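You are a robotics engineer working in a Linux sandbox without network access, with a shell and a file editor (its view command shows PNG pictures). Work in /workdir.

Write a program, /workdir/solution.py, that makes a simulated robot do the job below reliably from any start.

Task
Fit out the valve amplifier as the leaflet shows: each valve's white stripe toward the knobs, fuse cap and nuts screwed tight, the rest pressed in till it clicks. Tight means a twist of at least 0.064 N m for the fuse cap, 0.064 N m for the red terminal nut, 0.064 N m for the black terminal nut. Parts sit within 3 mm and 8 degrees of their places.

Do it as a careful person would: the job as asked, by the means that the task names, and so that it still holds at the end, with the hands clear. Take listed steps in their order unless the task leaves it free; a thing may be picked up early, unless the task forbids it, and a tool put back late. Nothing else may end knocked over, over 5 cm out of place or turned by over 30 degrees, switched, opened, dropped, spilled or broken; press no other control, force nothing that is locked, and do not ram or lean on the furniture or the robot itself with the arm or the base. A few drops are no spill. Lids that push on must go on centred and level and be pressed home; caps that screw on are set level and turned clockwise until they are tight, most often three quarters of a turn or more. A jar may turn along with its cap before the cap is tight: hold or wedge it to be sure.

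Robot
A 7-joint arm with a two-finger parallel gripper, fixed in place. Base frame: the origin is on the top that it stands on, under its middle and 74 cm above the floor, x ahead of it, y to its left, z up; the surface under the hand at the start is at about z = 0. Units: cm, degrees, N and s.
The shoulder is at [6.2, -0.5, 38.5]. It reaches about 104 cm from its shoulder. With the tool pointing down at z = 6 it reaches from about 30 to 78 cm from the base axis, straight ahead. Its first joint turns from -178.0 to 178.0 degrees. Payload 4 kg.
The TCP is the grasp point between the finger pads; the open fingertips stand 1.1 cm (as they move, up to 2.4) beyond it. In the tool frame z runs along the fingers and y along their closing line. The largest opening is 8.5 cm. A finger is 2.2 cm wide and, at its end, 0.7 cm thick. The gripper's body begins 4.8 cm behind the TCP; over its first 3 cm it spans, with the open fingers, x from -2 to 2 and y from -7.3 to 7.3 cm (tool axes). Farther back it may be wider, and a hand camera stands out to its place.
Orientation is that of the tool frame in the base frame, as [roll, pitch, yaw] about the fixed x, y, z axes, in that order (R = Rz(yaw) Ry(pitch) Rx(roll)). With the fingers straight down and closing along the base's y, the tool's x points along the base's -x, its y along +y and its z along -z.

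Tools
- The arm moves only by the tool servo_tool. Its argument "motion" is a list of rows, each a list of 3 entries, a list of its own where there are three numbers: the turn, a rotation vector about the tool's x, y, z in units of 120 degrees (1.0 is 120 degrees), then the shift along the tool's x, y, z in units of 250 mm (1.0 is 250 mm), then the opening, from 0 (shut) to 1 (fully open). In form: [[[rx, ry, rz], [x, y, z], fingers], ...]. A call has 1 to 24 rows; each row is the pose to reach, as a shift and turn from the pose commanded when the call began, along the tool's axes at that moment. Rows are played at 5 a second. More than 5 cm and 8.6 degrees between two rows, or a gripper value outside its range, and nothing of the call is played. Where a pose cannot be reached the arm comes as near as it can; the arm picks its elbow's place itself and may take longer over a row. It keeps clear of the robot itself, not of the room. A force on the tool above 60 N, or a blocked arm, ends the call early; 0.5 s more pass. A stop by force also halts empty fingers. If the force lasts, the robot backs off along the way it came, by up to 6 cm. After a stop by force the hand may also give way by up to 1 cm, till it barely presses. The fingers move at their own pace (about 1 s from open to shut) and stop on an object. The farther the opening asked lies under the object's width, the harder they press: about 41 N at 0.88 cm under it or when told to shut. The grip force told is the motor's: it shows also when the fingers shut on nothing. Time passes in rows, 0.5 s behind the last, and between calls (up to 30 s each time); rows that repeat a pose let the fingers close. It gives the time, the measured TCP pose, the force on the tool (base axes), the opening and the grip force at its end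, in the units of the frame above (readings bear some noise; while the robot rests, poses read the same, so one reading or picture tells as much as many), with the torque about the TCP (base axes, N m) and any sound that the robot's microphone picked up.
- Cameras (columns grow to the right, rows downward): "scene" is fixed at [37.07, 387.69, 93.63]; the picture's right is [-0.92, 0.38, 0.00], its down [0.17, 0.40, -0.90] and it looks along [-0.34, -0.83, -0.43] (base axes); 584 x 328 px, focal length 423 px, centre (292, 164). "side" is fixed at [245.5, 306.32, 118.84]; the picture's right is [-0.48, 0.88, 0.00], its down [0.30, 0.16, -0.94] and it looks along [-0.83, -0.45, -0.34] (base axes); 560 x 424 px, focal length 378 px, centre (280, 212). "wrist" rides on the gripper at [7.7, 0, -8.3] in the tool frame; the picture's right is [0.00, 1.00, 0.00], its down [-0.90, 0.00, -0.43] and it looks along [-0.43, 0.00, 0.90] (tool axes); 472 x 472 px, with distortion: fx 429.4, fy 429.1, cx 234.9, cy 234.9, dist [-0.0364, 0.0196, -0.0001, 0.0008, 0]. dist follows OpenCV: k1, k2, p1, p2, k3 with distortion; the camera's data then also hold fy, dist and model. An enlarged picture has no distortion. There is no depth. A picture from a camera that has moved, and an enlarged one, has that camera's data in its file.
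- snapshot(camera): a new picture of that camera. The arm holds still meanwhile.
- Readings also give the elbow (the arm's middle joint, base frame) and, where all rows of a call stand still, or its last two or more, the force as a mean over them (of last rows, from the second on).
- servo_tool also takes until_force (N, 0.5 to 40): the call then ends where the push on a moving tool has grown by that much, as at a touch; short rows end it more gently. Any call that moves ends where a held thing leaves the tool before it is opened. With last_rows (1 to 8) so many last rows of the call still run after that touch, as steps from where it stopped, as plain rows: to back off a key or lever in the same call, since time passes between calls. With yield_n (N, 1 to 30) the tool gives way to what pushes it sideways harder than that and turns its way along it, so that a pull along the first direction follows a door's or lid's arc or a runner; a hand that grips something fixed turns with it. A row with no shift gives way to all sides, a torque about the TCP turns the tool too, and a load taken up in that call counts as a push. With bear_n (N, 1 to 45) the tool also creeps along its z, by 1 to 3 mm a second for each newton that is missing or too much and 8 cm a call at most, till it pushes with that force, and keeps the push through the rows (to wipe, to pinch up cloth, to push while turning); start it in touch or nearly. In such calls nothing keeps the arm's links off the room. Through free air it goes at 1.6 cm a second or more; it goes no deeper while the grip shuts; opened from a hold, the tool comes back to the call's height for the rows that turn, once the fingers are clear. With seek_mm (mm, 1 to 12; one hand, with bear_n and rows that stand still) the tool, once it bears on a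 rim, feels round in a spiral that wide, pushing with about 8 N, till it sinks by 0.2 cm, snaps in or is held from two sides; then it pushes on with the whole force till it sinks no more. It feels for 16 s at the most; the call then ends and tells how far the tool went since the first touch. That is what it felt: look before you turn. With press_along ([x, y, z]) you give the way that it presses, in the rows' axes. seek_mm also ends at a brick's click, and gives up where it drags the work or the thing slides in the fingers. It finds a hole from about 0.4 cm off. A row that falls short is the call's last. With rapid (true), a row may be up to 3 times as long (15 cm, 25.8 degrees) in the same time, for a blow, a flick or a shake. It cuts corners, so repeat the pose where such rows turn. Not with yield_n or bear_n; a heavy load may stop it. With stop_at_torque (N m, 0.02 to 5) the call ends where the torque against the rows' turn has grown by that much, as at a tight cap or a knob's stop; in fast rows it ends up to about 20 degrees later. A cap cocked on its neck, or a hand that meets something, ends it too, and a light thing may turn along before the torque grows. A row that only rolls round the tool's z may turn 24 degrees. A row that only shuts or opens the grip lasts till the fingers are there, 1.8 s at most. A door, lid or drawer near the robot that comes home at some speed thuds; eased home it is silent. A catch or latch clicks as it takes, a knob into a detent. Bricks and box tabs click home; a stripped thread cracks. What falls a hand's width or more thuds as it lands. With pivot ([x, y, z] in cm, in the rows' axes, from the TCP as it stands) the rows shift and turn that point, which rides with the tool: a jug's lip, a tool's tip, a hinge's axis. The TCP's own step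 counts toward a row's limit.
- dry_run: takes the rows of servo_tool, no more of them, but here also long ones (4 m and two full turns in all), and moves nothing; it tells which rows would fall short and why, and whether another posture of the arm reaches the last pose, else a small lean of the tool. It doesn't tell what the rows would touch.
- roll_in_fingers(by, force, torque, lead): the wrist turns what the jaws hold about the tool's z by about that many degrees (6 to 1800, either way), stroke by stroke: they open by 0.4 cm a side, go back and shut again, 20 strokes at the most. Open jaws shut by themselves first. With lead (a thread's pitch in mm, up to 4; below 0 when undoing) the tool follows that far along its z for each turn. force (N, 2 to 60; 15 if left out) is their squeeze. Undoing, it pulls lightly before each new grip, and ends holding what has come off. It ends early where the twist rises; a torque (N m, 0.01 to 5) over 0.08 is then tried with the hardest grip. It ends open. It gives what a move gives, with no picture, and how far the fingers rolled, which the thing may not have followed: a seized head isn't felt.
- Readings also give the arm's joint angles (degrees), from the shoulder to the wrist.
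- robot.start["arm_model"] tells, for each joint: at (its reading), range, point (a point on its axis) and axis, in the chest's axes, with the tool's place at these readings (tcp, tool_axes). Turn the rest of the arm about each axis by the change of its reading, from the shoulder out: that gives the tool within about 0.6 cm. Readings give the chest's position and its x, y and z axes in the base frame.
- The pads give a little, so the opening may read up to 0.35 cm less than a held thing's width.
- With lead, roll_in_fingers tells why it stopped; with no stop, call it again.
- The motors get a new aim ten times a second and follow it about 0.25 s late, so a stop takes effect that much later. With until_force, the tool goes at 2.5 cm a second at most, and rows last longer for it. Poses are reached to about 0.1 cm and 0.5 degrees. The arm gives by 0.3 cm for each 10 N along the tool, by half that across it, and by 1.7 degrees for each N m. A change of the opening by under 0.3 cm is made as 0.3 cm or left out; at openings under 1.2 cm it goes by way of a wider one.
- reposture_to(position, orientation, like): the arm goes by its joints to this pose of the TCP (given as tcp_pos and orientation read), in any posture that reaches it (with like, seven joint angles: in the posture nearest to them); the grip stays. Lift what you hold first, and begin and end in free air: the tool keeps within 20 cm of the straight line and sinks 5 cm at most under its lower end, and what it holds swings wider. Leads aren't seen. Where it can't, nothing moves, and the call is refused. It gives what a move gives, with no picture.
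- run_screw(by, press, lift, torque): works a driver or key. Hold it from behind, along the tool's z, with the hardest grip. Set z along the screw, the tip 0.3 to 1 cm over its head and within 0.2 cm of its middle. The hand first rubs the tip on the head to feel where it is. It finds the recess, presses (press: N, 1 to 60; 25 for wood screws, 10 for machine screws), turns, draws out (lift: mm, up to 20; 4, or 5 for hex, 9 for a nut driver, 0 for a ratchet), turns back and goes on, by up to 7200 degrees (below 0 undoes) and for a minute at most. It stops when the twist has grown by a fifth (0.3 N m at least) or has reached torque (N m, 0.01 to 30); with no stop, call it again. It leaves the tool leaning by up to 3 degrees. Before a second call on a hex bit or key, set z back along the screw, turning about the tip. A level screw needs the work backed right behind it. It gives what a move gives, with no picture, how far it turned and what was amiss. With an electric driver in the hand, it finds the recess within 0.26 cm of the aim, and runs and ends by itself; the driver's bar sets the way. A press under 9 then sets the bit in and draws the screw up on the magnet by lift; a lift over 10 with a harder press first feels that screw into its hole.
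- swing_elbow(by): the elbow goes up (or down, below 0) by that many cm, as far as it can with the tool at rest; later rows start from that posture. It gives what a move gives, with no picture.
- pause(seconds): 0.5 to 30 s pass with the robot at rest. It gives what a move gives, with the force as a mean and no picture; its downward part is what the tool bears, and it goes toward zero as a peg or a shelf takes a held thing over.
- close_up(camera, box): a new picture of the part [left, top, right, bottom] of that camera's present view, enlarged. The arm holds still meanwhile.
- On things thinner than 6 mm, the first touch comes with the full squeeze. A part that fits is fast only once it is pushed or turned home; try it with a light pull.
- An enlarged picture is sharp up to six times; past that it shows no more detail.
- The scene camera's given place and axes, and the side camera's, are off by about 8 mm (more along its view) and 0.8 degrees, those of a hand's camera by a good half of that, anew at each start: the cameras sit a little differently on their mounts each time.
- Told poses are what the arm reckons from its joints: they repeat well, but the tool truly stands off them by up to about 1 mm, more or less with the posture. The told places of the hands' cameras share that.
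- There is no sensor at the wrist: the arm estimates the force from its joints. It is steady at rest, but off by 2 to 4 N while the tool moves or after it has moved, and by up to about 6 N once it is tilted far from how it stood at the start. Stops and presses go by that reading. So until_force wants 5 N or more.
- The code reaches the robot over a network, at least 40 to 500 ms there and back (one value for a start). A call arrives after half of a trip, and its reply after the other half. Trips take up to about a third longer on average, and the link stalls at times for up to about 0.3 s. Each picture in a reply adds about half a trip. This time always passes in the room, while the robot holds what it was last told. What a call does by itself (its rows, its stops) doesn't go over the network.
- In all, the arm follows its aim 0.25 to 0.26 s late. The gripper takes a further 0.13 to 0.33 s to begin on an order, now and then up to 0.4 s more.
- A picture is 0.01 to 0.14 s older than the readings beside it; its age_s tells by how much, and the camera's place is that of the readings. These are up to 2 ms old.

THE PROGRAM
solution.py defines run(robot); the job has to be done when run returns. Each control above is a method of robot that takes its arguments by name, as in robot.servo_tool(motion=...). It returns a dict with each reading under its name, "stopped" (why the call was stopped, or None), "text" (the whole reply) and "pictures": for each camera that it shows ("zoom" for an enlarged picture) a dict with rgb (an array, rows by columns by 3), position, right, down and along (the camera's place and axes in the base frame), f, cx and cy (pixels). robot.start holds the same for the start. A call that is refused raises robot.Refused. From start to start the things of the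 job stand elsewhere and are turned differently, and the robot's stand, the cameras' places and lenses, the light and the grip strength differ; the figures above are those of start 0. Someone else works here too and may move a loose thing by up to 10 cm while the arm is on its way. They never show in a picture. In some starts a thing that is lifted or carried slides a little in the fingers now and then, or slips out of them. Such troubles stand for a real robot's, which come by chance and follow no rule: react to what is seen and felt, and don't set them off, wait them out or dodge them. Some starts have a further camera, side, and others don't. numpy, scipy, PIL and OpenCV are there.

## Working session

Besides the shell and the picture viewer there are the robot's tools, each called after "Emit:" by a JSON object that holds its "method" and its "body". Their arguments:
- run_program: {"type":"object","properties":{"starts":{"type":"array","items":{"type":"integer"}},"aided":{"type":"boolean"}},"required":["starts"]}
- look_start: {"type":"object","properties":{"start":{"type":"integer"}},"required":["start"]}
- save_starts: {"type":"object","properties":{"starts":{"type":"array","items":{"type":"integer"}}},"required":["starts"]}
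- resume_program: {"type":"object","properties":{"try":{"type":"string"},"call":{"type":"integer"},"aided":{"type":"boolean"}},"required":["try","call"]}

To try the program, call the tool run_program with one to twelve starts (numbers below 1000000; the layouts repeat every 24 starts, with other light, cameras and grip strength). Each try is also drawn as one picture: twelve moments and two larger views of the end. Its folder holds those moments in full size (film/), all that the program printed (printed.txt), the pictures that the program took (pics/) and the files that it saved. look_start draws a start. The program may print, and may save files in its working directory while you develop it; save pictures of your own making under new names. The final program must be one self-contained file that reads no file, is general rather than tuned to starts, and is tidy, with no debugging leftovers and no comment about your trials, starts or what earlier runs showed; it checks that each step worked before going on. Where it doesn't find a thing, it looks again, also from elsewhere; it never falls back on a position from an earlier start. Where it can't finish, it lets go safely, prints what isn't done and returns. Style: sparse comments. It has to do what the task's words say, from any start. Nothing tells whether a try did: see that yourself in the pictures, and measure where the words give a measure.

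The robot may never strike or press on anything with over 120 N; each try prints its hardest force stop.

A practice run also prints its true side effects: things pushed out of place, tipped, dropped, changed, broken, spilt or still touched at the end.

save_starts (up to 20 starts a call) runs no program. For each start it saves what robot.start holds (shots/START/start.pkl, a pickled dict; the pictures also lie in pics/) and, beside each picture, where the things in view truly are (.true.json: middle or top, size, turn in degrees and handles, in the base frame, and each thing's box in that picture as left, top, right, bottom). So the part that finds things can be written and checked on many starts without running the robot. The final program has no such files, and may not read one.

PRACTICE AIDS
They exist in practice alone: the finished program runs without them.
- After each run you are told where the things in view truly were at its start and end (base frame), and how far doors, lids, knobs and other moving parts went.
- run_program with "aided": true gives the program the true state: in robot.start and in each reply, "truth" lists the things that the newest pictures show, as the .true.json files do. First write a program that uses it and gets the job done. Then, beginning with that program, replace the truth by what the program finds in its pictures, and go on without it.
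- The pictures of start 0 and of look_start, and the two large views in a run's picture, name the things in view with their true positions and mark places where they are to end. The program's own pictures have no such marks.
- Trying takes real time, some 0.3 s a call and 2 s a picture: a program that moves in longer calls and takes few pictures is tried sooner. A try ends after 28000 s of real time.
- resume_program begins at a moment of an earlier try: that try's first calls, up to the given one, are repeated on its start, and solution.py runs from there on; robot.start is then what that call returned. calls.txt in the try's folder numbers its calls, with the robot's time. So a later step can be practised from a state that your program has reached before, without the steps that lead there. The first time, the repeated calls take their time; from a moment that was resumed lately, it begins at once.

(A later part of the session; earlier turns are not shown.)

```bash
cd /workdir; cat src/00_head.py src/10_geom.py src/20_model.py src/22_kinds.py src/30_view.py
```

```text
"""Fits out the valve amplifier. Lengths are in cm, angles in degrees, poses are 4x4 matrices."""
from collections import namedtuple
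from contextlib import suppress
from functools import cache, cached_property
from itertools import product

import cv2
import numpy as np
from scipy.ndimage import distance_transform_edt, map_coordinates
from scipy.optimize import least_squares
from scipy.spatial.transform import Rotation

EX, EY, EZ = np.eye(3)


class Trouble(Exception):
    """A step went wrong; the caller looks again and retries."""


class Blocked(Trouble):
    """The robot refused a move."""


class Shifted(Trouble):
    """The amplifier isn't where it was."""


class Missing(Trouble):
    """A thing is nowhere to be seen."""
# ---------------------------------------------------------------- geometry

def norm(v):
    return np.linalg.norm(v, axis=-1)


def unit(v):
    return v / np.maximum(norm(v), 1e-9)[..., None]


def wrap(a):
    return (a + 180) % 360 - 180


def heading(v):
    return np.degrees(np.arctan2(v[..., 1], v[..., 0]))


def angle(a, b):
    return np.degrees(np.arccos(np.clip((unit(a) * unit(b)).sum(-1), -1, 1)))


def rot(axis, deg):
    x, y, z = axis
    K = np.array([[0, -z, y], [z, 0, -x], [-y, x, 0]])
    t = np.radians(np.asarray(deg, float))[..., None, None]
    return np.eye(3) + np.sin(t) * K + (1 - np.cos(t)) * (K @ K)


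def frame(p=(0, 0, 0), R=np.eye(3)):
    p = np.asarray(p, float)
    T = np.zeros(np.broadcast_shapes(p.shape[:-1], R.shape[:-2]) + (4, 4))
    T[..., :3, :3], T[..., :3, 3], T[..., 3, 3] = R, p, 1
    return T


def turn(axis, deg):
    return frame(R=rot(axis, deg))


def twist(x):
    return frame(x[:3], Rotation.from_rotvec(x[3:6], degrees=True).as_matrix())


def rotvec(R):
    return Rotation.from_matrix(R).as_rotvec(degrees=True)


def euler(R):
    roll = heading(R[2, :0:-1])
    rest = R @ rot(EX, -roll)
    return [float(a) for a in (roll, heading(rest[2, ::-2] * [1, -1]), wrap(heading(rest[:, 1]) - 90))]


inv = np.linalg.inv


def apply(T, P):
    P = np.asarray(P, float)
    if P.ndim == 1:
        return T[..., :3, :3] @ P + T[..., :3, 3]
    return P @ np.swapaxes(T[..., :3, :3], -1, -2) + T[..., None, :3, 3]


def spaced(a, b, step):
    return np.linspace(a, b, int(np.ceil(np.linalg.norm(np.subtract(b, a)) / step)) + 1)


def lattice(xs, ys, z=0.):
    return np.stack(np.broadcast_arrays(*np.meshgrid(xs, ys), z), -1).astype(float)


def circle(r, z, n):
    t = np.arange(n) * 2 * np.pi / n
    return np.stack([r * np.cos(t), r * np.sin(t), np.full(n, float(z))], 1)


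class Round:
    """A solid of revolution, as (z, r) from the bottom up; rims are the circles that show as edges."""

    def __init__(self, profile, colour=None, rims=None, at=(0, 0), sides=True):
        self.z, self.r = np.array(profile, float).T
        self.colour, self.at, self.sides = colour, np.array([*at, 0.]), sides
        self.rims = [profile[0], profile[-1]] if rims is None else rims
        self.centre = self.at + EZ * (self.z[0] + self.z[-1]) / 2
        self.extent = np.array([self.r.max(), self.r.max(), (self.z[-1] - self.z[0]) / 2])

    def distance(self, P):
        z = P[..., 2]
        a = np.hypot(P[..., 0] - self.at[0], P[..., 1] - self.at[1]) - np.interp(z, self.z, self.r)
        b = np.maximum(self.z[0] - z, z - self.z[-1])
        return np.minimum(np.maximum(a, b), 0) + np.hypot(np.maximum(a, 0), np.maximum(b, 0))

    def skin(self, step):
        """Surface points with their normals and areas."""
        line = np.array([(self.z[0], 0), *zip(self.z, self.r), (self.z[-1], 0)])
        P, N, A = [], [], []
        for a, b in zip(line, line[1:]):
            cuts = spaced(a, b, step)
            dz, dr = unit(b - a)
            for z, r in (cuts[1:] + cuts[:-1]) / 2:
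                n = max(3, int(2 * np.pi * r / step))
                P.append(circle(r, z, n))
                N.append(circle(dz, -dr, n))
                A.append(np.full(n, 2 * np.pi * r / n * norm(b - a) / (len(cuts) - 1)))
        return np.vstack(P) + self.at, np.vstack(N), np.hstack(A)

    def hull(self, step):
        z = np.union1d(spaced(self.z[0], self.z[-1], step), [self.z[self.r.argmax()]])
        return np.vstack([circle(r, h, max(6, int(2 * np.pi * r / step) // 4 * 4 + 4))
                          for h, r in zip(z, np.interp(z, self.z, self.r))]) + self.at

    def edges(self, eye, step):
        """Points and tangents of the rims and of the outline seen from eye."""
        P, D = [np.zeros((0, 3))], [np.zeros((0, 3))]
        for z, r in self.rims:
            ring = circle(r, z, max(8, int(2 * np.pi * r / step)))
            P.append(ring)
            D.append(unit(np.cross(EZ, ring)))
        eye = eye - self.at
        for k in range(len(self.z) - 1 if self.sides else 0):
            dz, dr = self.z[k + 1] - self.z[k], self.r[k + 1] - self.r[k]
            c = (self.r[k] + dr / dz * (eye[2] - self.z[k])) / max(norm(eye[:2]), 1e-6)
            if abs(c) < 1 and dz > step:
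                for side in (-1, 1):
                    out = rot(EZ, heading(eye) + side * np.degrees(np.arccos(c)))[:, 0]
                    cuts = spaced(out * self.r[k] + EZ * self.z[k], out * self.r[k + 1] + EZ * self.z[k + 1], step)
                    P.append((cuts[1:] + cuts[:-1]) / 2)
                    D.append(unit(np.diff(cuts, axis=0)))
        return np.vstack(P) + self.at, np.vstack(D)


class Block:
    """A box between two corners, in the frame T; its edges are rounded by bevel."""

    def __init__(self, low, high, colour=None, T=np.eye(4), bevel=0.):
        self.half = np.abs(np.subtract(high, low)) / 2
        self.T = T @ frame(np.add(low, high) / 2)
        self.colour, self.bevel = colour, bevel
        self.centre, self.extent = self.T[:3, 3], np.abs(self.T[:3, :3]) @ self.half

    def distance(self, P):
        d = np.abs((P - self.centre) @ self.T[:3, :3]) - self.half + self.bevel
        return np.minimum(d.max(-1), 0) + norm(np.maximum(d, 0)) - self.bevel

    def _grid(self, axes):
        return np.stack(np.meshgrid(*axes, indexing="ij"), -1).reshape(-1, 3)

    def skin(self, step):
        cuts = [spaced(-h, h, step) for h in self.half]
        P, N, A = [], [], []
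        for k in range(3):
            for side in (-1, 1):
                face = self._grid([[side * self.half[k]] if j == k else (c[1:] + c[:-1]) / 2
                                   for j, c in enumerate(cuts)])
                P.append(face)
                N.append(np.tile(side * self.T[:3, k], (len(face), 1)))
                A.append(np.full(len(face), 4 * self.half.prod() / self.half[k] / len(face)))
        return apply(self.T, np.vstack(P)), np.vstack(N), np.hstack(A)

    def hull(self, step):
        P = self._grid([spaced(-h, h, step) for h in self.half])
        return apply(self.T, P[(np.abs(P) > self.half - 1e-6).any(1)])

    def hit(self, eye, rays):
        """How many times each ray's length it is from eye to the box."""
        eye, rays = apply(inv(self.T), eye), rays @ self.T[:3, :3] + 1e-9
        a, b = (-self.half - eye) / rays, (self.half - eye) / rays
        near, far = np.minimum(a, b).max(-1), np.maximum(a, b).min(-1)
        return np.where((near < far) & (near > 0), near, np.inf)

    def edges(self, eye, step):
        eye = apply(inv(self.T), eye)
        core = self.half - self.bevel
        P, D = [], []
        for k, along in enumerate(np.eye(3)):
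            for corner in self._grid([[0] if j == k else [-1, 1] for j in range(3)]):
                facing = ((eye - corner * self.half) * corner > 0).sum()
                out = unit(np.cross(along, eye - corner * core)) if facing == 1 else unit(corner)
                cuts = spaced(-core[k], core[k], step)
                mid = (cuts[1:] + cuts[:-1])[:, None] / 2
                P.append(corner * core + out * np.sign(out @ corner) * self.bevel + mid * along)
                D.append(np.tile(self.T[:3, k], (len(mid), 1)))
        return apply(self.T, np.vstack(P)), np.vstack(D)


def within(P, centre, extent):
    """The indices of the points that are inside a box."""
    k = np.nonzero(np.abs(P[:, 2] - centre[2]) < extent[2])[0]
    for j in (0, 1):
        k = k[np.abs(P[k, j] - centre[j]) < extent[j]]
    return k


class Body:
    """Solids that move as one."""

    def __init__(self, solids, pose=np.eye(4)):
        self.solids, self.pose = solids, pose
        corners = np.array([s.centre + side * s.extent for s in solids for side in (-1, 1)] or [EZ])
        self.centre, self.extent = (corners.max(0) + corners.min(0)) / 2, np.ptp(corners, axis=0) / 2

    def distance(self, P, reach=3.):
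        """How far the points are from the body; anything beyond reach reads as reach."""
        flat = P.reshape(-1, 3)
        d = np.full(len(flat), reach, float)
        close = within(flat, apply(self.pose, self.centre), np.abs(self.pose[:3, :3]) @ self.extent + reach)
        if len(close):
            L = apply(inv(self.pose), flat[close])
            for s in self.solids:
                near = within(L, s.centre, s.extent + reach)
                if len(near):
                    d[close[near]] = np.minimum(d[close[near]], s.distance(L[near]))
        return d.reshape(P.shape[:-1])


def hidden(P, eye, bodies):
    """Which of the points are out of sight from eye."""
    way = np.r_[np.arange(.15, 2, .15), np.arange(2, norm(eye - P).max(), .5)]
    rays = P[:, None] + np.minimum(way, norm(eye - P)[:, None] - 2)[..., None] * unit(eye - P)[:, None]
    lost = np.zeros(len(P), bool)
    for body in bodies:
        if not lost.all():
            opaque = Body([s for s in body.solids if s.colour != "glass"], body.pose)
            lost[~lost] = opaque.distance(rays[~lost], .1).min(1) < -.035
    return lost


# ---------------------------------------------------------------- the hand, the amplifier and its parts

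OPEN = 8.5


def tip(opening):
    """How far the fingertips stand beyond the TCP."""
    return np.sqrt(5.71 ** 2 - (opening / 2 - .49) ** 2) - 3.25


def bar(a, b, half, wide):
    """A link of a finger between two points (y, z)."""
    along = np.subtract(b, a)
    return Block((-wide, -.6 * half, -half), (wide, norm(along) + .6 * half, half), T=frame((0, *a), rot(EX, heading(along))))


@cache
def finger_solids(opening):
    """The two pads, then the links behind them."""
    y, z = opening / 2, tip(opening)
    crank = (3.06, -8.4) + 3.21 * rot(EZ, 30 - np.degrees(np.arcsin((y - .49) / 5.71)))[:2, 0]
    links = [((y + .85, z - 2.4), (y + 2.55, z - 5.1), .55, 1.35), ((y + 2.55, z - 5.1), crank, .55, 1.35),
             (crank, (3.06, -8.4), .65, 1.35), ((y + .75, z - 4.45), (1.32, -7.8), .55, 1.95)]
    return [Block((-1.1, side * y, z), (1.1, side * (y + .78), z - 3.75)) for side in (-1, 1)] + [
        bar(np.multiply(a, (side, 1)), np.multiply(b, (side, 1)), *size) for a, b, *size in links for side in (-1, 1)]


WRIST = [Block((-2, -3.8, -10.5), (2, 3.8, -6)), Round([(-28, 4), (-10, 4), (-7.8, 3.6)]),
         Block((-5.6, -2, -12.5), (-3, 2, -8.5)), Block((3.5, -1.3, -12), (9.7, 1.3, -7.8)),
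         Block((3, -4.6, -16.5), (7.7, 4.6, -13.5))]


@cache
def hand_balls(opening):
    """Points on the hand, and the room that each of them needs."""
    fingers = finger_solids(opening)
    shells = [(s.hull(.6), .1) for s in fingers[:2]] + [(s.hull(1.2), .2) for s in fingers[2:]]
    shells += [(s.hull(2), .5) for s in WRIST]
    P = np.vstack([p for p, _ in shells])
    outside = Body(fingers + WRIST).distance(P) > -.1
    return P[outside], np.hstack([np.full(len(p), r) for p, r in shells])[outside]


STAND = Body([Block((-9.2, -13.2, 6.8), (12.2, 22.2, 10.2)), Round([(0, 10.3), (7, 10.3)]), Round([(10, 5), (44, 5.5)], at=(6, 0)),
              Round([(10, 4.5), (12, 4.5), (12.1, 3), (110, 3)], at=(-6, 17.5))])

# The amplifier's frame has x to the right and y toward the back; the knobs are at -y.
DECK, FRONT = 5.6, -6.8
SOCKETS = [(6.6 * k, -.4) for k in range(-2, 3)]
RINGS, CORES = [(-4, 6.2), (4, 6.2)], [(-12.5, 6.2), (12.5, 6.2)]
HOLES = np.array([(x + side * dx, y + dy, 7) for x, y in SOCKETS for side in (-1, 1)
                  for dx, dy in ((.557, .586), (.595, -.572))])


def post(x, *steps):
    return [Round([(DECK, r), (z, r)], at=(x, FRONT), rims=[(z, r)]) for z, r in steps]


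CHASSIS = [Block((-17, -10, 0), (17, 10, DECK), bevel=.1),
           *[Block((x - 2.45, y - 2.65, 5), (x + 2.45, y + 2.65, 10.6), bevel=.15) for x, y in CORES],
           *[Round([(DECK, 1.75), (7, 1.75)], at=at) for at in SOCKETS],
           *[Round([(DECK, 2.15), (6.9, 2.15)], at=at, rims=[(DECK, 2.15), (6.9, 2.15), (6.9, 1.8)]) for at in RINGS],
           *post(-14, (7.1, .85), (7.8, .6)), *post(-9.2, (5.9, .9), (6.7, .5)),
           *post(-3.3, (6.95, .3)), *post(3, (6.95, .3)),
           *post(9, (6.1, .875), (7.2, .275)), *post(13.8, (6.1, .875), (7.2, .275))]
*PITS, FUSE_PIT = np.array([(x, y, 0) for x in (-6.8, 0, 6.8) for y in (3.6, -3.6)])
HOLDER = [Block((-9.3, -6.1, 0), (9.3, 6.1, 1.6)),
          *[Round([(1, 1.03), (1.6, 1.03)], at=at[:2], rims=[(1.6, 1.03)], sides=False) for at in PITS]]
SLOPE = frame((0, -9.65, .2), rot(EX, 54))
LEAFLET = [Block((-21, 0, -.2), (21, 32.5, 0), T=SLOPE), Block((-21, 0, -14), (21, 32.5, -.2), T=SLOPE)]
# Brightness, red over green and green over blue, as logarithms beside the bench's wood: means and spreads.
SHADES = {"red": [(-.7, .76, -.22), (.35, .17, .08)], "blue": [(-.45, -.52, -.77), (.4, .14, .13)],
          "green": [(0, -.88, .24), (.35, .2, .15)], "brown": [(-.65, .14, -.26), (.25, .09, .055)],
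          "grey": [(-.35, -.2, -.34), (.12, .045, .05)], "black": [(-.85, -.16, -.28), (.22, .06, .07)],
          "silver": [(.3, -.19, -.31), (.33, .045, .055)], "glass": [(-.12, -.17, -.27), (.25, .045, .06)],
          "dark": [(-1.5, -.13, -.3), (.5, .07, .08)], "wood": [(-.1, .01, .01), (.4, .04, .045)]}
COLOURS = list(SHADES)


class Skin:
    """The painted outside of some solids, as points. Shiny sides mirror the bench."""

    def __init__(self, solids, step, shiny=False):
        patches = [(*s.skin(step), s.colour) for s in solids if s.colour]
        P, N, A = (np.concatenate([patch[k] for patch in patches]) for k in range(3))
        paint = np.hstack([[COLOURS.index(patch[3])] * len(patch[0]) for patch in patches])
        bare = Body(solids).distance(P + .005 * N) > 0
        self.points, self.normals, self.paint, self.shiny = P[bare], N[bare], paint[bare], shiny
        self.area, self.middle = A[bare].sum(), P.mean(0)
        self.weights = A[bare]


class Kind:
    """A sort of part. Its frame has z up its axis from the bottom; a valve's stripe is at -y.

    holds are the heights on the axis to grip it at, the best first; home is the height of its bottom when it is
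    fitted, and entry the height at which it can first touch its seat. thread is the length and the pitch of its
    thread. Lying down, its top is raised by lean.
    """

    def __init__(self, name, solids, holds, home, entry, thread=None, keyed=False, shiny=False, lean=0, paint=None):
        self.name, self.solids, self.holds, self.home, self.entry = name, solids, holds, home, entry
        self.thread, self.keyed, self.lean, self.round = thread, keyed, lean, isinstance(solids[0], Round)
        self.hull = np.vstack([s.hull(.8) for s in solids])
        self.height, self.radius = self.hull[:, 2].max(), norm(self.hull[:, :2]).max()
        self.colours = sorted({s.colour for s in paint or solids} - {None})
        self.skin = Skin(paint or solids, np.clip(self.radius / 3, .2, .9), shiny)
        self.spins = np.arange(0, 360, 18 if keyed else 15 if self.round else 180)

    def rest(self, tilt):
        """Its pose on a level top: upright (0), lying with its top toward x (90) or upside down (180)."""
        T = turn(EY, tilt - self.lean * (tilt == 90)) @ frame(-self.solids[0].centre)
        return frame(-EZ * apply(T, self.hull)[:, 2].min()) @ T

    def width(self, height, spin):
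        if self.round:
            return 2 * max(np.interp(height, s.z, s.r, 0, 0) for s in self.solids)
        return 2 * self.solids[0].half[0 if spin else 1]


def valve(name, colour, base, lean, glass):
    solids = [Round([(1.2, base), (3.6, base)], colour), Round(glass, "glass", rims=[]),
              Round([(0, .95), (1.2, .95)], rims=[], sides=False)]
    (top, _), widest = glass[-1], glass[1][1]
    inside = [Round([(3.6, base), (3.7, base)]), Round([(4.6, .45 * widest), (.55 * top + 2.7, .45 * widest)], "glass"),
              Round([(top - .7, .65 * widest), (top - .2, .5 * widest)], "silver")]
    return Kind(name, solids, [(glass[1][0] + glass[2][0]) / 2, 2.4], 5.95, 7, keyed=True, lean=lean, paint=solids[:1] + inside)


def knob(name, r, disc, top):
    return Kind(name, [Round([(0, r), (top - .13, r)], "brown"), Round([(1.6, disc), (top, disc)], "silver", [(top, disc)])],
                [1], 5.9, 6.95)


def domed(name, colour, r, rim, top, home, entry, thread=None):
    solids = [Round([(0, r), (rim, r), (top, .4 * r)], colour, [(0, r), (rim, r)])]
    return Kind(name, solids, [rim * .6], home, entry, thread)


COVER = Kind("transformer cover", [Block((-2.8, -3, 0), (2.8, 3, 5.8), "brown", bevel=.2)], [3.8, 4.6], DECK, 10.6,
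             shiny=True)
CAPACITOR = Kind("capacitor", [Round([(0, 1.75), (6.2, 1.75)], "blue"), Round([(4.7, 1.76), (5.1, 1.76)], "silver"),
                               Round([(6.1, 1.55), (6.21, 1.55)], "silver", rims=[])], [4, 3, 5], DECK, 6.9)
FUSE = Kind("fuse", [Round([(0, .3), (3.2, .3)], "silver")], [2.75, 1.6], 5.8, 7.8)
CAP = domed("fuse cap", "grey", 1.1, 2.165, 2.3, 7.15, 9, (.45, .15))
RED = domed("red terminal nut", "red", .945, 1.55, 1.7, 6.1, 7.2, (.6, .08))
BLACK = domed("black terminal nut", "black", .945, 1.55, 1.7, 6.1, 7.2, (.6, .08))
LENS = domed("lamp lens", "green", .9, 1.07, 1.5, 6.05, 6.7)
VOLUME, TONE = knob("large knob", 1.69, 1.106, 1.83), knob("small knob", 1.19, .786, 1.79)
SMALL = valve("small valve", "red", 1.45, -1, [(3.6, 1.35), (5.4, 1.42), (6.2, 1.42), (7.7, 1.2), (8.3, .6), (8.4, .2)])
MEDIUM = valve("medium valve", "blue", 1.55, 2, [(3.6, 1.45), (5.9, 1.87), (7, 1.87), (9.1, 1.57), (9.8, .9), (10, .3)])
LARGE = valve("large valve", "brown", 1.65, 4.5,
              [(3.6, 1.55), (6.9, 2.22), (8.2, 2.22), (10.7, 1.85), (11.5, 1.05), (11.7, .3)])
CAN = [Round([(0, 2.05), (9.8, 2.05)], "silver"), Round([(9.7, 1.2), (9.81, 1.2)], "dark", [(9.81, 1.2)], sides=False)]
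SHIELD = Kind("valve shield", CAN[:1], [7.2, 5, 8.5, 2.6], DECK, 14.4, shiny=True, paint=CAN)
LOOKALIKES = {CAP: BLACK, BLACK: CAP, VOLUME: TONE, TONE: VOLUME}

# The leaflet's order.
STEPS = [(COVER, CORES[0]), (COVER, CORES[1]), (CAPACITOR, RINGS[0]), (CAPACITOR, RINGS[1]),
         (FUSE, (-14, FRONT)), (CAP, (-14, FRONT)), (RED, (9, FRONT)), (BLACK, (13.8, FRONT)),
         (LENS, (-9.2, FRONT)), (VOLUME, (-3.3, FRONT)), (TONE, (3, FRONT)),
         (SMALL, SOCKETS[0]), (SMALL, SOCKETS[4]), (SHIELD, SOCKETS[0]), (SHIELD, SOCKETS[4]),
         (MEDIUM, SOCKETS[2]), (LARGE, SOCKETS[1]), (LARGE, SOCKETS[3])]
KINDS = list(dict.fromkeys(kind for kind, _ in STEPS))


class Part(Body):
    """A part where it was last seen.

    keyed tells that a valve's turn about its axis is known, seat where it has been put, and fast that it holds there.
    """

    def __init__(self, kind, pose, score=0.):
        super().__init__(kind.solids, pose)
        self.kind, self.score = kind, score
        self.keyed = self.checked = self.fast = False
        self.seat = self.grasp = self.width = self.imprint = None

    @property
    def middle(self):
        return apply(self.pose, EZ * self.kind.height / 2)

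    @property
    def tilt(self):
        return angle(self.pose[:3, 2], EZ)
# ---------------------------------------------------------------- pictures

class View:
    """One undistorted picture of the wrist camera, with the tool's pose and opening at that moment."""

    def __init__(self, picture, tool, opening, camera, mount):
        self.rgb, self.f, self.middle = picture["rgb"], picture["f"], np.array([picture["cx"], picture["cy"]])
        self.tool, self.opening, self.told, self.mount = tool, opening, tool @ camera, mount

    @property
    def pose(self):
        return self.told @ twist(self.mount)

    @property
    def eye(self):
        return self.pose[:3, 3]

    def blurred(self, sigma):
        return cv2.GaussianBlur(np.float32(self.rgb), (0, 0), sigma)

    @cached_property
    def soft(self):
        return np.sqrt(self.blurred(.7) + 8)

    def project(self, P, pose=None):
        L = apply(inv(self.pose if pose is None else pose), P)
        return L[..., :2] / np.maximum(L[..., 2:], .1) * self.f + self.middle

    def rays(self, uv):
        flat = (uv - self.middle) / self.f
        return np.concatenate([flat, np.ones_like(flat[..., :1])], -1) @ self.pose[:3, :3].T

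    def onto(self, uv, z):
        d = self.rays(uv)
        return self.eye + d * ((z - self.eye[2]) / np.minimum(d[..., 2], -1e-3))[..., None]

    def holds(self, uv, margin=3):
        return ((uv > margin) & (uv < np.array(self.rgb.shape[1::-1]) - 1 - margin)).all(-1)

    def scale(self, P):
        return self.f / norm(P - self.eye)

    def sample(self, image, uv):
        flat = uv.reshape(-1, 2).astype(np.float32)
        rows = np.resize(flat, (len(flat) // 512 + 1, 512, 2))
        got = cv2.remap(image, rows, None, cv2.INTER_LINEAR, borderMode=cv2.BORDER_REPLICATE)
        return got.reshape(-1, *image.shape[2:])[:len(flat)].reshape(uv.shape[:-1] + image.shape[2:])

    def hand(self):
        return Body(finger_solids(self.opening), self.tool)

    def shades(self):
        r, g, b = np.moveaxis(np.log(self.blurred(.8) + 6), -1, 0)
        return np.stack([g, r - g, g - b], -1)

    def weigh(self, wood):
        """Rates each pixel from -1 to 1 for each of the colours."""
        shades = self.shades() - wood
        plain = np.float32(norm(shades[..., 1:] / [.07, .1]) < 1) + np.float32(1e-4)
        small = cv2.resize(np.dstack([plain * shades[..., 0] * (plain > .5), plain]), None, fx=.125, fy=.125,
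                           interpolation=cv2.INTER_AREA)
        small = cv2.GaussianBlur(small, (0, 0), 3 * self.f / self.eye[2] / 8)
        shades[..., 0] -= cv2.resize(small[..., 0] / small[..., 1], self.rgb.shape[1::-1])
        far = np.stack([(((shades - mean) / spread) ** 2).sum(-1) for mean, spread in SHADES.values()], -1)
        rival = np.minimum(far[..., -1:], 12)
        self.evidence = np.clip(np.dstack([rival - far[..., :-1], 12 - far[..., -1]]) / 8, -1, 1).astype(np.float16)
        # Before a wall, the leaflet or the robot, a colourless pixel proves nothing.
        before = (self.depth < 999)[..., None] & np.isin(COLOURS, ("grey", "black", "silver", "glass", "dark"))
        self.evidence[before] = np.minimum(self.evidence[before], 0)

    def silhouette(self, P, grow=0):
        mask = np.zeros(self.rgb.shape[:2], np.uint8)
        P = P[apply(inv(self.pose), P)[:, 2] > 1]
        if len(P) > 2:
            corners = cv2.convexHull(np.int32(self.project(P).round()))
            cv2.fillConvexPoly(mask, corners, 1)
            if grow:
                cv2.polylines(mask, [corners], True, 1, 2 * int(grow) + 1)
        return mask > 0

    def shut_out(self, bodies):
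        """Notes how far the hand and the bodies are behind each pixel."""
        h, w = self.rgb.shape[:2]
        rays = unit(self.rays(lattice(np.arange(1.5, w, 4), np.arange(1.5, h, 4))[..., :2]))
        coarse = np.full(rays.shape[:2], 999.)
        for body in bodies:
            back = inv(body.pose)
            for s in body.solids:
                if isinstance(s, Block):
                    coarse = np.minimum(coarse, s.hit(apply(back, self.eye), rays @ back[:3, :3].T))
        self.depth = cv2.resize(np.float32(coarse), (w, h), interpolation=cv2.INTER_NEAREST)
        for body in bodies:
            for s in body.solids:
                if isinstance(s, Round):
                    mask = self.silhouette(apply(body.pose, s.hull(1.5)), 1)
                    self.depth[mask] = np.minimum(self.depth[mask], norm(apply(body.pose, s.centre) - self.eye) - 1)
        for s in finger_solids(self.opening) + WRIST[:1]:
            self.depth[self.silhouette(apply(self.tool, s.hull(2)), self.f / 60)] = 0

    def read(self, P):
        """The row and column of each point, and whether it shows there."""
        uv = self.project(P)
        inside = self.holds(uv, 1)
        column, row = np.moveaxis(np.int32(uv * inside[..., None] + .5), -1, 0)
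        return row, column, inside & (self.depth[row, column] > norm(P - self.eye) - .4)

    def steps_across(self, uv, normal, reach):
        """Offsets and heights of the three sharpest colour steps along each normal."""
        t = np.arange(-np.ceil(reach) - 2, np.ceil(reach) + 2.1, .5)
        aside = normal[:, ::-1] * [-1, 1]
        line = uv[:, None] + t[:, None] * normal[:, None]
        colour = sum(self.sample(self.soft, line + k * aside[:, None]) for k in (-2, -1, 0, 1, 2)) / 5
        change = colour[:, 4:] - colour[:, :-4]
        g = norm(2 * change - change.mean(-1, keepdims=True))
        a, b, c = g[:, :-2], g[:, 1:-1], g[:, 2:]
        height = np.where((b > a) & (b >= c) & (b > .25), b, 0)
        place = t[3:-3] + .25 * (a - c) / np.minimum(a - 2 * b + c, -1e-6)
        best = np.argsort(-height, axis=1)[:, :3]
        return np.take_along_axis(place, best, 1), np.take_along_axis(height, best, 1)


def outline(view, solids, pose, others, step):
    """The visible edge points of the solids, in their own frame, with their places and normals in the picture."""
    eye = apply(inv(pose), view.eye)
    P, D = map(np.vstack, zip(*[s.edges(eye, step) for s in solids]))
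    W = apply(pose, P)
    uv = view.project(W)
    seen = view.holds(uv)
    if seen.any():
        seen[seen] = ~hidden(W[seen], view.eye, [Body(solids, pose), view.hand(), *others])
    along = unit(view.project(apply(pose, P + .01 * D)) - uv)
    return P[seen], uv[seen], along[seen, ::-1] * [1, -1]


def fit_edges(solids, pose, views, pivot, loose, reach, others=(), step=.2):
    """Moves pose till the solids' edges lie on edges in the views.

    loose tells how far it may shift along and turn about the axes of the frame pivot.
    Gives the pose and the share of the visible edge that was met.
    """
    x, loose = np.zeros(6), np.asarray(loose, float)
    own = inv(pivot) @ pose
    share = 0.
    for width in np.geomspace(reach, .06, 4):
        now, found = pivot @ twist(x) @ own, []
        for view in views:
            P, uv, normal = outline(view, solids, now, others, step)
            if len(P):
                px = view.scale(now[:3, 3])
                found.append((view, P, uv, normal, px, *view.steps_across(uv, normal, max(2, 1.5 * width * px))))
        if sum(len(f[1]) for f in found) < 8:
            return pose, 0.
        for tight in (1, .8, .65, .5):
            poses = pivot @ np.array([twist(x + d) for d in np.vstack([np.zeros(6), np.eye(6) * 1e-3])]) @ own
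            H, g, met = np.diag(1 / loose ** 2), -x / loose ** 2, []
            for view, P, uv, normal, px, place, height in found:
                moved = ((view.project(apply(poses, P)) - uv) * normal).sum(-1) / px
                miss = place / px - moved[0][:, None]
                sigma = max(width * tight, .6 / px)
                w = np.minimum(height, 2.5) * np.exp(-.5 * (miss / sigma) ** 2)
                w /= w.sum(1, keepdims=True) + .3
                J = (moved[1:] - moved[0]) * 1e3
                H += (J * w.sum(1)) @ J.T / (4 * sigma ** 2)
                g += J @ (w * miss).sum(1) / (4 * sigma ** 2)
                met.append(((np.abs(miss) < max(.05, 1 / px)) & (height > .4)).any(1))
            x = x + np.linalg.solve(H, g)
            share = np.hstack(met).mean()
    return pivot @ twist(x) @ own, share
```

```bash
cd /workdir; cat src/40_arm.py src/50_world.py
```

```text
# ---------------------------------------------------------------- the arm

def raised(T, height):
    return frame(np.multiply.outer(height, EZ)) @ T


def between(A, B, steps):
    """Poses in even steps from A (left out) to B, along a straight line."""
    D = inv(A) @ B
    way = np.r_[D[:3, 3], rotvec(D[:3, :3])]
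    return [A @ twist(way * k / steps) for k in range(1, steps + 1)]


class Arm:
    def __init__(self, start):
        model = start["arm_model"]
        chest = frame(start["chest position"], np.array(start["chest axes"]).T)
        self.zero, (self.low, self.high) = np.array(model["at"]), np.array(model["range"]).T
        self.points, self.axes = apply(chest, model["point"]), unit(model["axis"] @ chest[:3, :3].T)
        self.tool = chest @ frame(model["tcp"], Rotation.from_matrix(np.array(model["tool_axes"]).T).as_matrix())
        self.shoulder = np.array([*self.points[0, :2], self.points[1, 2]])
        self.lengths = norm(np.diff([*self.points[1::2], self.tool[:3, 3]], axis=0))

    def forward(self, q):
        """The tool's pose, and a point and the direction of each joint's axis."""
        R, t, points, axes = np.tile(np.eye(3), (len(q), 1, 1)), 0, [], []
        for point, axis, change in zip(self.points, self.axes, (q - self.zero).T):
            points.append(R @ point + t)
            axes.append(R @ axis)
            R = R @ rot(axis, change)
            t = points[-1] - R @ point
        return frame(t, R) @ self.tool, np.stack(points, 1), np.stack(axes, 1)

    def follow(self, q, T):
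        """The postures that reach T from q with the least change, and whether they are within the limits."""
        for last in (False, False, False, True):
            now, points, axes = self.forward(q)
            D = T[..., :3, :3] @ np.swapaxes(now[:, :3, :3], 1, 2)
            miss = np.hstack([(T[..., :3, 3] - now[:, :3, 3]) / 30, (D - np.swapaxes(D, 1, 2))[:, [2, 0, 1], [1, 2, 0]] / 2])
            if last:
                return q, (norm(miss) < .005) & (self.slack(q) > 0)
            J = np.concatenate([np.cross(axes, now[:, None, :3, 3] - points) / 30, axes], 2)
            q = q + np.degrees(J @ np.linalg.solve(np.swapaxes(J, 1, 2) @ J + 5e-4 * np.eye(6), miss[..., None]))[..., 0]

    def slack(self, q):
        return (np.minimum(q - self.low, self.high - q) - [8, 4, 8, 2, 8, 4, 8]).min(-1)

    def postures(self, T):
        """Postures for the tool poses T, with the index of the pose that each one reaches."""
        upper, fore, hand = self.lengths
        k, swivel = (a.ravel() for a in np.meshgrid(np.arange(len(T)), np.radians(np.arange(-60, 61, 15))))
        wrist = T[k, :3, 3] - hand * T[k, :3, 2] - self.shoulder
        c = np.clip((upper ** 2 + norm(wrist) ** 2 - fore ** 2) / (2 * upper * norm(wrist)), -1, 1)[:, None]
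        out = unit(wrist)
        up = unit(EZ - out * out[:, 2:])
        a = c * out + np.sqrt(1 - c * c) * (np.cos(swivel)[:, None] * up + np.sin(swivel)[:, None] * np.cross(up, out))
        q1, q2 = heading(a), angle(a, EZ)
        M = rot(EZ, q1) @ rot(EY, q2)
        b = np.einsum("nji,nj->ni", M, wrist - upper * a)
        q3, q4 = -heading(b), angle(b, EZ)
        N = np.swapaxes(M @ rot(EZ, -q3) @ rot(EY, q4), 1, 2) @ T[k, :3, :3] @ np.diag([-1, -1, 1])
        q = np.stack([q1, q2, q3, q4, -heading(N[:, :, 2]), angle(N[:, :, 2], EZ), -heading(N[:, 2] * [-1, 1, 1])], 1)
        q = np.vstack([q, q * [1, -1, 1, 1, 1, 1, 1] + [180, 0, 180, 0, 0, 0, 0]])
        q = wrap(np.vstack([q, q * [1, 1, 1, 1, 1, -1, 1] + [0, 0, 0, 0, 180, 0, 180]]))
        keep = (self.slack(q) > -2) & np.tile(np.abs(c[:, 0]) < 1, 4)
        k = np.tile(k, 4)[keep]
        q, good = self.follow(q[keep], T[k])
        return k[good], q[good]

    def strain(self, q):
        """Grows with a low elbow and with joints near their limits."""
        _, points, _ = self.forward(q)
        out = unit(points[:, 5] - self.shoulder)
        elbow = points[:, 3] - self.shoulder
        swivel = angle(elbow - out * (elbow * out).sum(1)[:, None], EZ - out * out[:, 2:])
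        return (swivel / 45) ** 2 + np.maximum(0, 1 - self.slack(q) / 12) ** 2

    def balls(self, q):
        """The tool's pose, and balls that hold the links."""
        T, points, axes = self.forward(q)
        elbow, wrist = points[:, 3], points[:, 5]
        middles = [elbow + t * (end - elbow) for end, ts in ((wrist, (.2, .4, .6, .8)), (self.shoulder, (.2, .38, .56))) for t in ts]
        middles += [points[:, j] + side * 3.2 * axes[:, j] for j in (3, 5) for side in (-1, 1)]
        return T, np.stack(middles, 1), np.array([6.] * 7 + [7.] * 2 + [6.] * 2)


class Driver:
    """Moves the robot about the world without touching it."""

    def __init__(self, robot, world):
        self.robot, self.world, self.arm = robot, world, Arm(robot.start)
        self.note(robot.start)
        self.asked, self.held, self.heard = self.opening, None, ""
        self.mount, self.dice, self.whim = np.zeros(6), np.random.default_rng(0), 0
        picture = robot.start["pictures"]["wrist"]
        axes = Rotation.from_matrix(np.array([picture["right"], picture["down"], picture["along"]]).T).as_matrix()
        self.camera = inv(self.tool) @ frame(picture["position"], axes)
        self.first = View(picture, self.tool, self.opening, self.camera, self.mount)

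    def note(self, reply):
        self.tool = frame(reply["tcp_pos"], Rotation.from_euler("xyz", reply["orientation"], degrees=True).as_matrix())
        self.q, self.opening = np.array(reply["joint angles"], float), reply["opening"]
        self.force, self.torque = np.array(reply["contact_force"]), np.array(reply["ft_torque"])

    def call(self, control, **arguments):
        try:
            return getattr(self.robot, control)(**arguments)
        except self.robot.Refused as refusal:
            raise Blocked(str(refusal)) from None

    def check(self, reply, feeling=False):
        self.note(reply)
        self.heard += str(reply.get("heard") or "")
        if self.held and self.opening < self.asked + .25 < self.held.width:
            lost, self.held = self.held.kind, None
            self.world.parts.append(Part(lost, frame(self.tool[:3, 3] * [1, 1, 0]), 2))
            raise Trouble(f"the {lost.name} slipped out")
        if reply["stopped"] and not feeling and "was asked" not in reply["stopped"]:
            raise Trouble(reply["stopped"])
        return bool(reply["stopped"])

    def motion(self, poses, opening):
        return [[(rotvec(D[:3, :3]) / 120).tolist(), (D[:3, 3] / 25).tolist(), float(np.clip(opening / OPEN, 0, 1))]
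                for D in inv(self.tool) @ np.array(poses)]

    def rows(self, poses, **options):
        """Plays poses as steps from the measured pose. Tells whether a stop that was asked for ended the call."""
        return self.check(self.call("servo_tool", motion=self.motion(poses, self.asked), **options), "seek_mm" in options)

    def line(self, T, step=3.5, **options):
        D = inv(self.tool) @ T
        count = int(max(norm(D[:3, 3]) / step, norm(rotvec(D[:3, :3])) / 7)) + 1
        return self.rows(between(self.tool, T, min(count, 23)) + [T], **options)

    def settle(self, T):
        for _ in range(3):
            self.line(T)
            D = inv(self.tool) @ T
            if norm(D[:3, 3]) < .05 and norm(rotvec(D[:3, :3])) < .3:
                return

    def grip(self, opening):
        self.asked = opening
        self.rows([self.tool] * 2)

    def load(self, opening=None):
        """Points on the hand and on what it holds, and the room that they need."""
        P, margins = hand_balls(round(opening or self.opening, 1))
        held = apply(self.held.grasp, self.held.kind.hull) if self.held else P[:0]
        return np.vstack([P, held]), np.r_[margins, np.full(len(held), .3)]

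    def room(self, q, opening=None):
        """The spare room round the arm, the hand and what it holds, in each of the postures."""
        T, middles, radii = self.arm.balls(q)
        P, margins = self.load(opening)
        return np.minimum(self.world.room(middles, radii), self.world.room(apply(T, P), margins))

    def rise(self, clear):
        """Goes straight up, as far as the arm can, till all that is on the hand is above the height clear."""
        q, height = self.q[None], 0
        for step in np.arange(1, clear - apply(self.tool, self.load()[0])[:, 2].min() + 1):
            q, good = self.arm.follow(q, raised(self.tool, step))
            if step > 2 and not (good[0] and self.world.room(*self.arm.balls(q)[1:])[0] > -.5):
                break
            height = step
        if height:
            self.line(raised(self.tool, height))

    def routes(self, goal, free):
        """Ways to goal as lists of postures: straight, then over the top, then along two trees grown at random."""
        yield [self.q, goal]
        ends = np.array([self.q, goal])
        for height in (5, 10, 18):
            high, good = self.arm.follow(ends, raised(self.arm.forward(ends)[0], height / 2))
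            high, good = self.arm.follow(high, raised(self.arm.forward(ends)[0], height))
            yield from ([self.q, *via, goal] for via in (high[:1], high[1:], high) if good.all())
        trees = [[self.q]], [[goal]]
        for n in range(300):
            near, far = trees[n % 2], trees[1 - n % 2]
            path = near[self.dice.integers(len(near))]
            step = path[-1] + self.dice.normal(0, self.dice.uniform(4, 25), 7) + unit(far[0][0] - path[-1]) * 15
            if self.arm.slack(step) > 0 and free(path[-1], step):
                near.append(path + [step])
                other = min(far, key=lambda p: norm(p[-1] - step))
                if free(step, other[-1]):
                    yield (near[-1] + other[::-1])[::1 - n % 2 * 2]

    def route(self, goal):
        ends = np.array([self.q, goal])
        tight, floor = self.room(ends) - .3, min(20, self.arm.forward(ends)[0][:, 2, 3].min()) - 1.5
        if tight[1] < -.8:
            return None

        def free(a, b):
            q = spaced(a, b, 2.)
            need = np.minimum(1.5, (tight + .03 * norm(q[:, None] - ends)).min(1))
            return self.arm.forward(q)[0][:, 2, 3].min() > floor and all(
                (self.room(q[k::4]) > need[k::4]).all() for k in range(min(4, len(q))))

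        for path in self.routes(goal, free):
            if all(map(free, path, path[1:])):
                for k in range(len(path) - 2, 0, -1):
                    if len(path) > 4 and free(path[k - 1], path[k + 1]):
                        del path[k]
                return path[1:]

    def swing(self, goal):
        """Goes straight in joint space, in pieces that bend little."""
        T = self.arm.forward(np.linspace(self.q, goal, 15))[0]
        P, far = T[:, :3, 3], np.abs(goal - self.q).max()
        if norm(P - np.linspace(P[0], P[-1], 15)).max() < 12 and P[:, 2].min() > min(P[0, 2], P[-1, 2]) - 3:
            try:
                if far > .5:
                    self.check(self.call("reposture_to", position=P[-1].tolist(), orientation=euler(T[-1, :3, :3]), like=goal.tolist()))
                return
            except Blocked:
                if far < 15:
                    if "in reach" not in self.call("dry_run", motion=self.motion(T[1:], self.asked))["text"]:
                        raise
                    self.rows(T[1:])
                    return
        self.swing((self.q + goal) / 2)
        self.swing(goal)

    def travel(self, goals):
        """Goes to the first of the postures that can be reached and gives its index."""
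        for k, goal in enumerate(goals[:6]):
            with suppress(Blocked):
                if stops := self.route(goal):
                    for stop in stops:
                        self.swing(stop)
                    return k
        raise Trouble("no free way there")

    def effort(self, q):
        return self.arm.strain(q) + np.abs(q - self.q) @ [1, 1, 1, 1, .5, .7, .4] / 150

    def picture(self, point=None, span=None):
        """A picture of the whole view, or enlarged to span cm round point."""
        size = np.array(self.first.rgb.shape[1::-1])
        half, middle = size / 2, size / 2
        if point is not None:
            pose = self.tool @ self.camera
            half = np.clip(span / 2 * self.first.f / norm(point - pose[:3, 3]), size / 10, half)
            middle = np.clip(self.first.project(point, pose), half, size - half)
        reply = self.call("close_up", camera="wrist", box=[*(middle - half).tolist(), *(middle + half).tolist()])
        return View(reply["pictures"]["zoom"], self.tool, self.opening, self.camera, self.mount)

    def aim(self, point, distance, ways, costs=0., rolled=False):
        """Puts the camera at that distance from point, in one of the ways (unit vectors), and gives the way taken."""
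        if not self.held and self.asked < OPEN and self.room(self.q[None], OPEN)[0] > 0:
            self.grip(OPEN)
        right = unit(np.cross(ways, [1, .01, .01]))
        axes = np.stack([right, np.cross(right, ways), -ways], -1)
        eyes = frame(point + distance * ways, axes)[:, None] @ turn(EZ, np.arange(0, 360, 30))
        tools = eyes.reshape(-1, 4, 4) @ inv(self.camera)
        P, margins = self.load()
        roomy = np.nonzero(self.world.room(apply(tools, P[::9]), margins[::9]) > 1)[0]
        k, q = self.arm.postures(tools[roomy])
        k = roomy[k]
        cost = self.effort(q) + 3 * rolled * (angle(tools[k, :3, 1], self.tool[:3, 1]) < 70)
        k //= 12
        patch = np.vstack([point, point + circle(2, 0, 4)])
        blind = np.array([hidden(patch, point + distance * w, self.world.bodies(loose=False)) @ [20, 4, 4, 4, 4] for w in ways])
        order = np.argsort(cost + (costs + blind)[k])
        for batch in np.array_split(order, len(order) // 24 + 1):
            free = batch[self.room(q[batch]) > 1] if len(batch) else batch
            if len(free):
                return ways[k[free[self.travel(q[free])]]]
        raise Trouble("no place to look from")
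# ---------------------------------------------------------------- the bench

CELL = .4


class Clutter:
    """Low things on the bench that are no parts, as a map of cells."""
    HEIGHT = 1.7

    def __init__(self, cells):
        self.cells, self.taken = cells, np.zeros(cells.shape[:2], bool)
        self.origin, self.axes = cells[0, 0], np.array([cells[1, 0], cells[0, 1]]) - cells[0, 0]
        self.mark(self.taken, self.taken)

    def mark(self, where, taken):
        self.taken = cv2.morphologyEx(np.uint8(np.where(where, taken, self.taken)), cv2.MORPH_OPEN, np.ones((2, 2))) > 0
        self.gap = np.minimum(distance_transform_edt(~self.taken) - distance_transform_edt(self.taken), 40) * CELL - CELL / 2

    def distance(self, P):
        at = (P - self.origin) @ self.axes.T / CELL ** 2
        aside = map_coordinates(self.gap, np.moveaxis(at, -1, 0), order=1, mode="nearest")
        above = P[..., 2] - self.HEIGHT
        return np.minimum(np.maximum(aside, above), 0) + np.hypot(np.maximum(aside, 0), np.maximum(above, 0))


class World:
    """What is known to stand on the bench. Till the amplifier is found, all of it counts as tall."""

    def __init__(self):
        self.amp = self.leaflet = self.holder = self.clutter = self.wood = self.cells = self.open_bench = None
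        self.walls, self.parts, self.explored = Body([Block((14, -100, 0), (100, 100, 24))]), [], False

    def furnish(self, amp):
        self.amp, self.leaflet = Body(CHASSIS, amp), Body(LEAFLET, amp @ frame((0, 27.35, 0)))
        self.fence(42, 37)

    def fence(self, right, back):
        """The walls, and the end of the bench where other work lies."""
        amp = self.amp.pose
        self.walls = Body([Block((right, -150, 0), (right + 20, 150, 200)), Block((-150, back, 0), (150, back + 20, 200)),
                           Block((-150, -50, 0), (-62, back, 28))], amp)
        self.cells = apply(amp, lattice(np.arange(-58, 50, CELL), np.arange(-40, 45, CELL))) * [1, 1, 0]
        self.open_bench = (self.fixed(self.cells + .3 * EZ) > .3) & (STAND.distance(self.cells + 8.5 * EZ) > -1)
        self.clutter = Clutter(self.cells)

    def bodies(self, loose=True):
        fixed = [b for b in (STAND, self.walls, self.amp, self.leaflet, self.holder) if b]
        return fixed + [p for p in self.parts if loose or p.seat]

    def distance(self, P, reach, skip=None, floor=True):
        d = np.minimum(P[..., 2] - (0 if self.explored else 11) if floor else np.full(P.shape[:-1], np.inf), reach)
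        low, high = np.array([(P[..., k].min(initial=999), P[..., k].max(initial=-999)) for k in range(3)]).T
        for body in self.bodies():
            middle = apply(body.pose, body.centre)
            if body is not skip and norm(np.clip(middle, low, high) - middle) < norm(body.extent) + reach:
                d = np.minimum(d, body.distance(P, reach))
        return d

    def fixed(self, P):
        return np.min([b.distance(P) for b in self.bodies(loose=False) if b is not self.holder], 0)

    def room(self, P, margins, skip=None):
        return (self.distance(P, np.max(margins) + 2, skip) - margins).min(-1)

    def at(self, x, y, z=0.):
        return apply(self.amp.pose, (x, y, z))


def slanted(slant, headings):
    """Unit vectors that lean from straight up toward the headings."""
    return np.atleast_2d(rot(EZ, headings) @ rot(EY, slant) @ EZ)


def from_above(slant=15):
    ways = np.vstack([EZ, slanted(slant, np.arange(0, 360, 60)), slanted(2 * slant, np.arange(0, 360, 45))])
    return ways, angle(ways, EZ) / 12


def spot_amplifier(view):
    """The likeliest poses of the amplifier, by the pattern of light and dark on its top."""
    P = lattice(np.arange(-19, 19.1, .5), np.arange(-12, 12.1, .5), DECK - .1)
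    pattern = np.full(P.shape[:2], .4, np.float32)
    for solid, shade in zip(CHASSIS, [.65] + [.3] * 2 + [.85] * 5 + [.45] * 2 + [.15]):
        pattern[solid.distance(P + .15 * EZ * (solid is not CHASSIS[0])) < 0] = shade
    pattern = cv2.GaussianBlur(pattern, (0, 0), 1)
    P = lattice(np.arange(-50, 50, .5), np.arange(-50, 50, .5), 6.5)
    blue, middle, found = view.blurred(2)[..., 2], view.onto(view.middle, 0), []
    for yaw in range(0, 360, 3):
        T = frame(middle, rot(EZ, yaw))
        uv = view.project(apply(T, P))
        flat = np.where(view.holds(uv), view.sample(blue, uv), np.median(blue))
        match = cv2.matchTemplate(flat + np.float32(np.indices(flat.shape).sum(0) % 2 * 6), pattern, cv2.TM_CCOEFF_NORMED)
        _, best, _, (x, y) = cv2.minMaxLoc(match)
        found.append((best, T @ frame(P[y + 24, x + 38] * [1, 1, 0])))
    return [T for _, T in sorted(found, key=lambda f: -f[0])[:4]]


def socket_marks(view, amp, reach):
    """The middles of the free sockets, in the amplifier's frame and as their holes show in the picture."""
    marks = []
    for holes in HOLES.reshape(-1, 4, 3):
        P = apply(amp, holes)
        uv, px = view.project(P), view.scale(P[0])
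        if view.holds(uv, (reach + .5) * px).all() and not hidden(P, view.eye, [view.hand()]).any():
            grey = np.log(np.float32(view.rgb).mean(-1) + 10)
            dark = cv2.GaussianBlur(grey, (0, 0), .4 * px) - cv2.GaussianBlur(grey, (0, 0), .13 * px)
            shift = np.zeros(2)
            for span in (reach * px, .1 * px):
                shifts = shift + lattice(*[np.linspace(-span, span, 31)] * 2)[..., :2].reshape(-1, 2)
                depth = view.sample(dark, uv + shifts[:, None])
                best = (depth.mean(1) + depth.min(1)).argmax() if span > .1 * px else depth.mean(1).argmax()
                shift = shifts[best]
            if depth[best].min() > .08:
                marks.append((holes.mean(0), view.project(P.mean(0)) + shift))
    return marks


def find_amplifier(drive):
    """Its pose, and the view that shows it."""
    for x, y in ((33, 3), (45, 22), (40, -15), (55, 0), (22, 32)):
        drive.aim(np.array([x, y, 6.]), 55, *from_above())
        view = drive.picture()
        for pose in spot_amplifier(view):
            pose, share = fit_edges(CHASSIS, pose, [view], pose, [2, 2, .01, .01, .01, 4], 1.2, step=.4)
            if share > .4 and len(socket_marks(view, pose, .4)) >= 2:
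                return pose, view
    raise Trouble("the amplifier isn't in sight")


def fit_mount(amp, mount, views, reach):
    """How the camera sits on its mount, and the amplifier's pose, that agree best with the sockets in the views."""
    shots = [(view, *map(np.array, zip(*marks))) for view in views if (marks := socket_marks(view, amp, reach))]

    def posed(x):
        return amp @ twist([*x[6:9], 0, 0, x[9]])

    def misses(x):
        out = [x[:6] / [.4, .4, .7, .5, .5, .5], x[6:10] / 2, [posed(x)[2, 3] / .04], x[10:] / .04]
        for (view, P, uv), sag in zip(shots, x[10:].reshape(-1, 3)):
            W = apply(posed(x), P) + sag
            out.append((view.project(W, view.told @ twist(x[:6])) - uv).ravel() / view.scale(W[0]) / .015)
        return np.hstack(out)

    x = least_squares(misses, np.r_[mount, np.zeros(4 + 3 * len(shots))], loss="soft_l1", f_scale=2).x
    return posed(x), x[:6], len(shots)


def calibrate(drive, views):
    amp = drive.world.amp
    for x, distance, slant, way in ((0, 30, 0, 0), (-3, 28, 30, 200), (0, 22, 20, 70), (6, 20, 8, 180),
                                    (-3, 18, 5, 0), (-5, 21, 25, 250), (-7, 19, 25, 180)):
        amp.pose, drive.mount[:], _ = fit_mount(amp.pose, drive.mount, views, 1.5 if len(views) < 4 else .6)
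        ways = slanted(slant, way + heading(amp.pose[:3, 0]) + np.array([0, 30, -30, 60, -60]))
        with suppress(Trouble):
            drive.aim(drive.world.at(x, -.4, 7), distance, ways, np.arange(5) * .2, rolled=True)
            views.append(drive.picture())
    for reach in (.6, .3):
        amp.pose, drive.mount[:], used = fit_mount(amp.pose, drive.mount, views, reach)
    if used < 4:
        raise Trouble("the sockets aren't in sight")


def survey(drive, slant=0):
    """Pictures of the whole bench: from above, or aslant, which shows upright parts best."""
    if slant:
        places = [(-34, 12, 44), (-38, 0, 40), (-28, -16, 42), (30, 18, 42), (28, -6, 40)]
        ways = slanted(slant, np.arange(0, 360, 30))
        costs = angle(ways, -drive.world.amp.pose[:3, 1]) / 60
    else:
        places = [(4, 12, 42), (28, 22, 40), (32, 4, 36), (31, -17, 36), (12, -9, 36), (-8, -18, 38), (-27, -23, 40),
                  (-46, -16, 40), (-27, -2, 38), (-49, 4, 38), (-45, 23, 40), (-26, 23, 40), (-12, 13, 32)]
        ways, costs = from_above()
    views = []
    for x, y, distance in places:
        with suppress(Trouble):
            drive.aim(drive.world.at(x, y, 2), distance - 2, ways, costs)
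            views.append(drive.picture())
    return views
```

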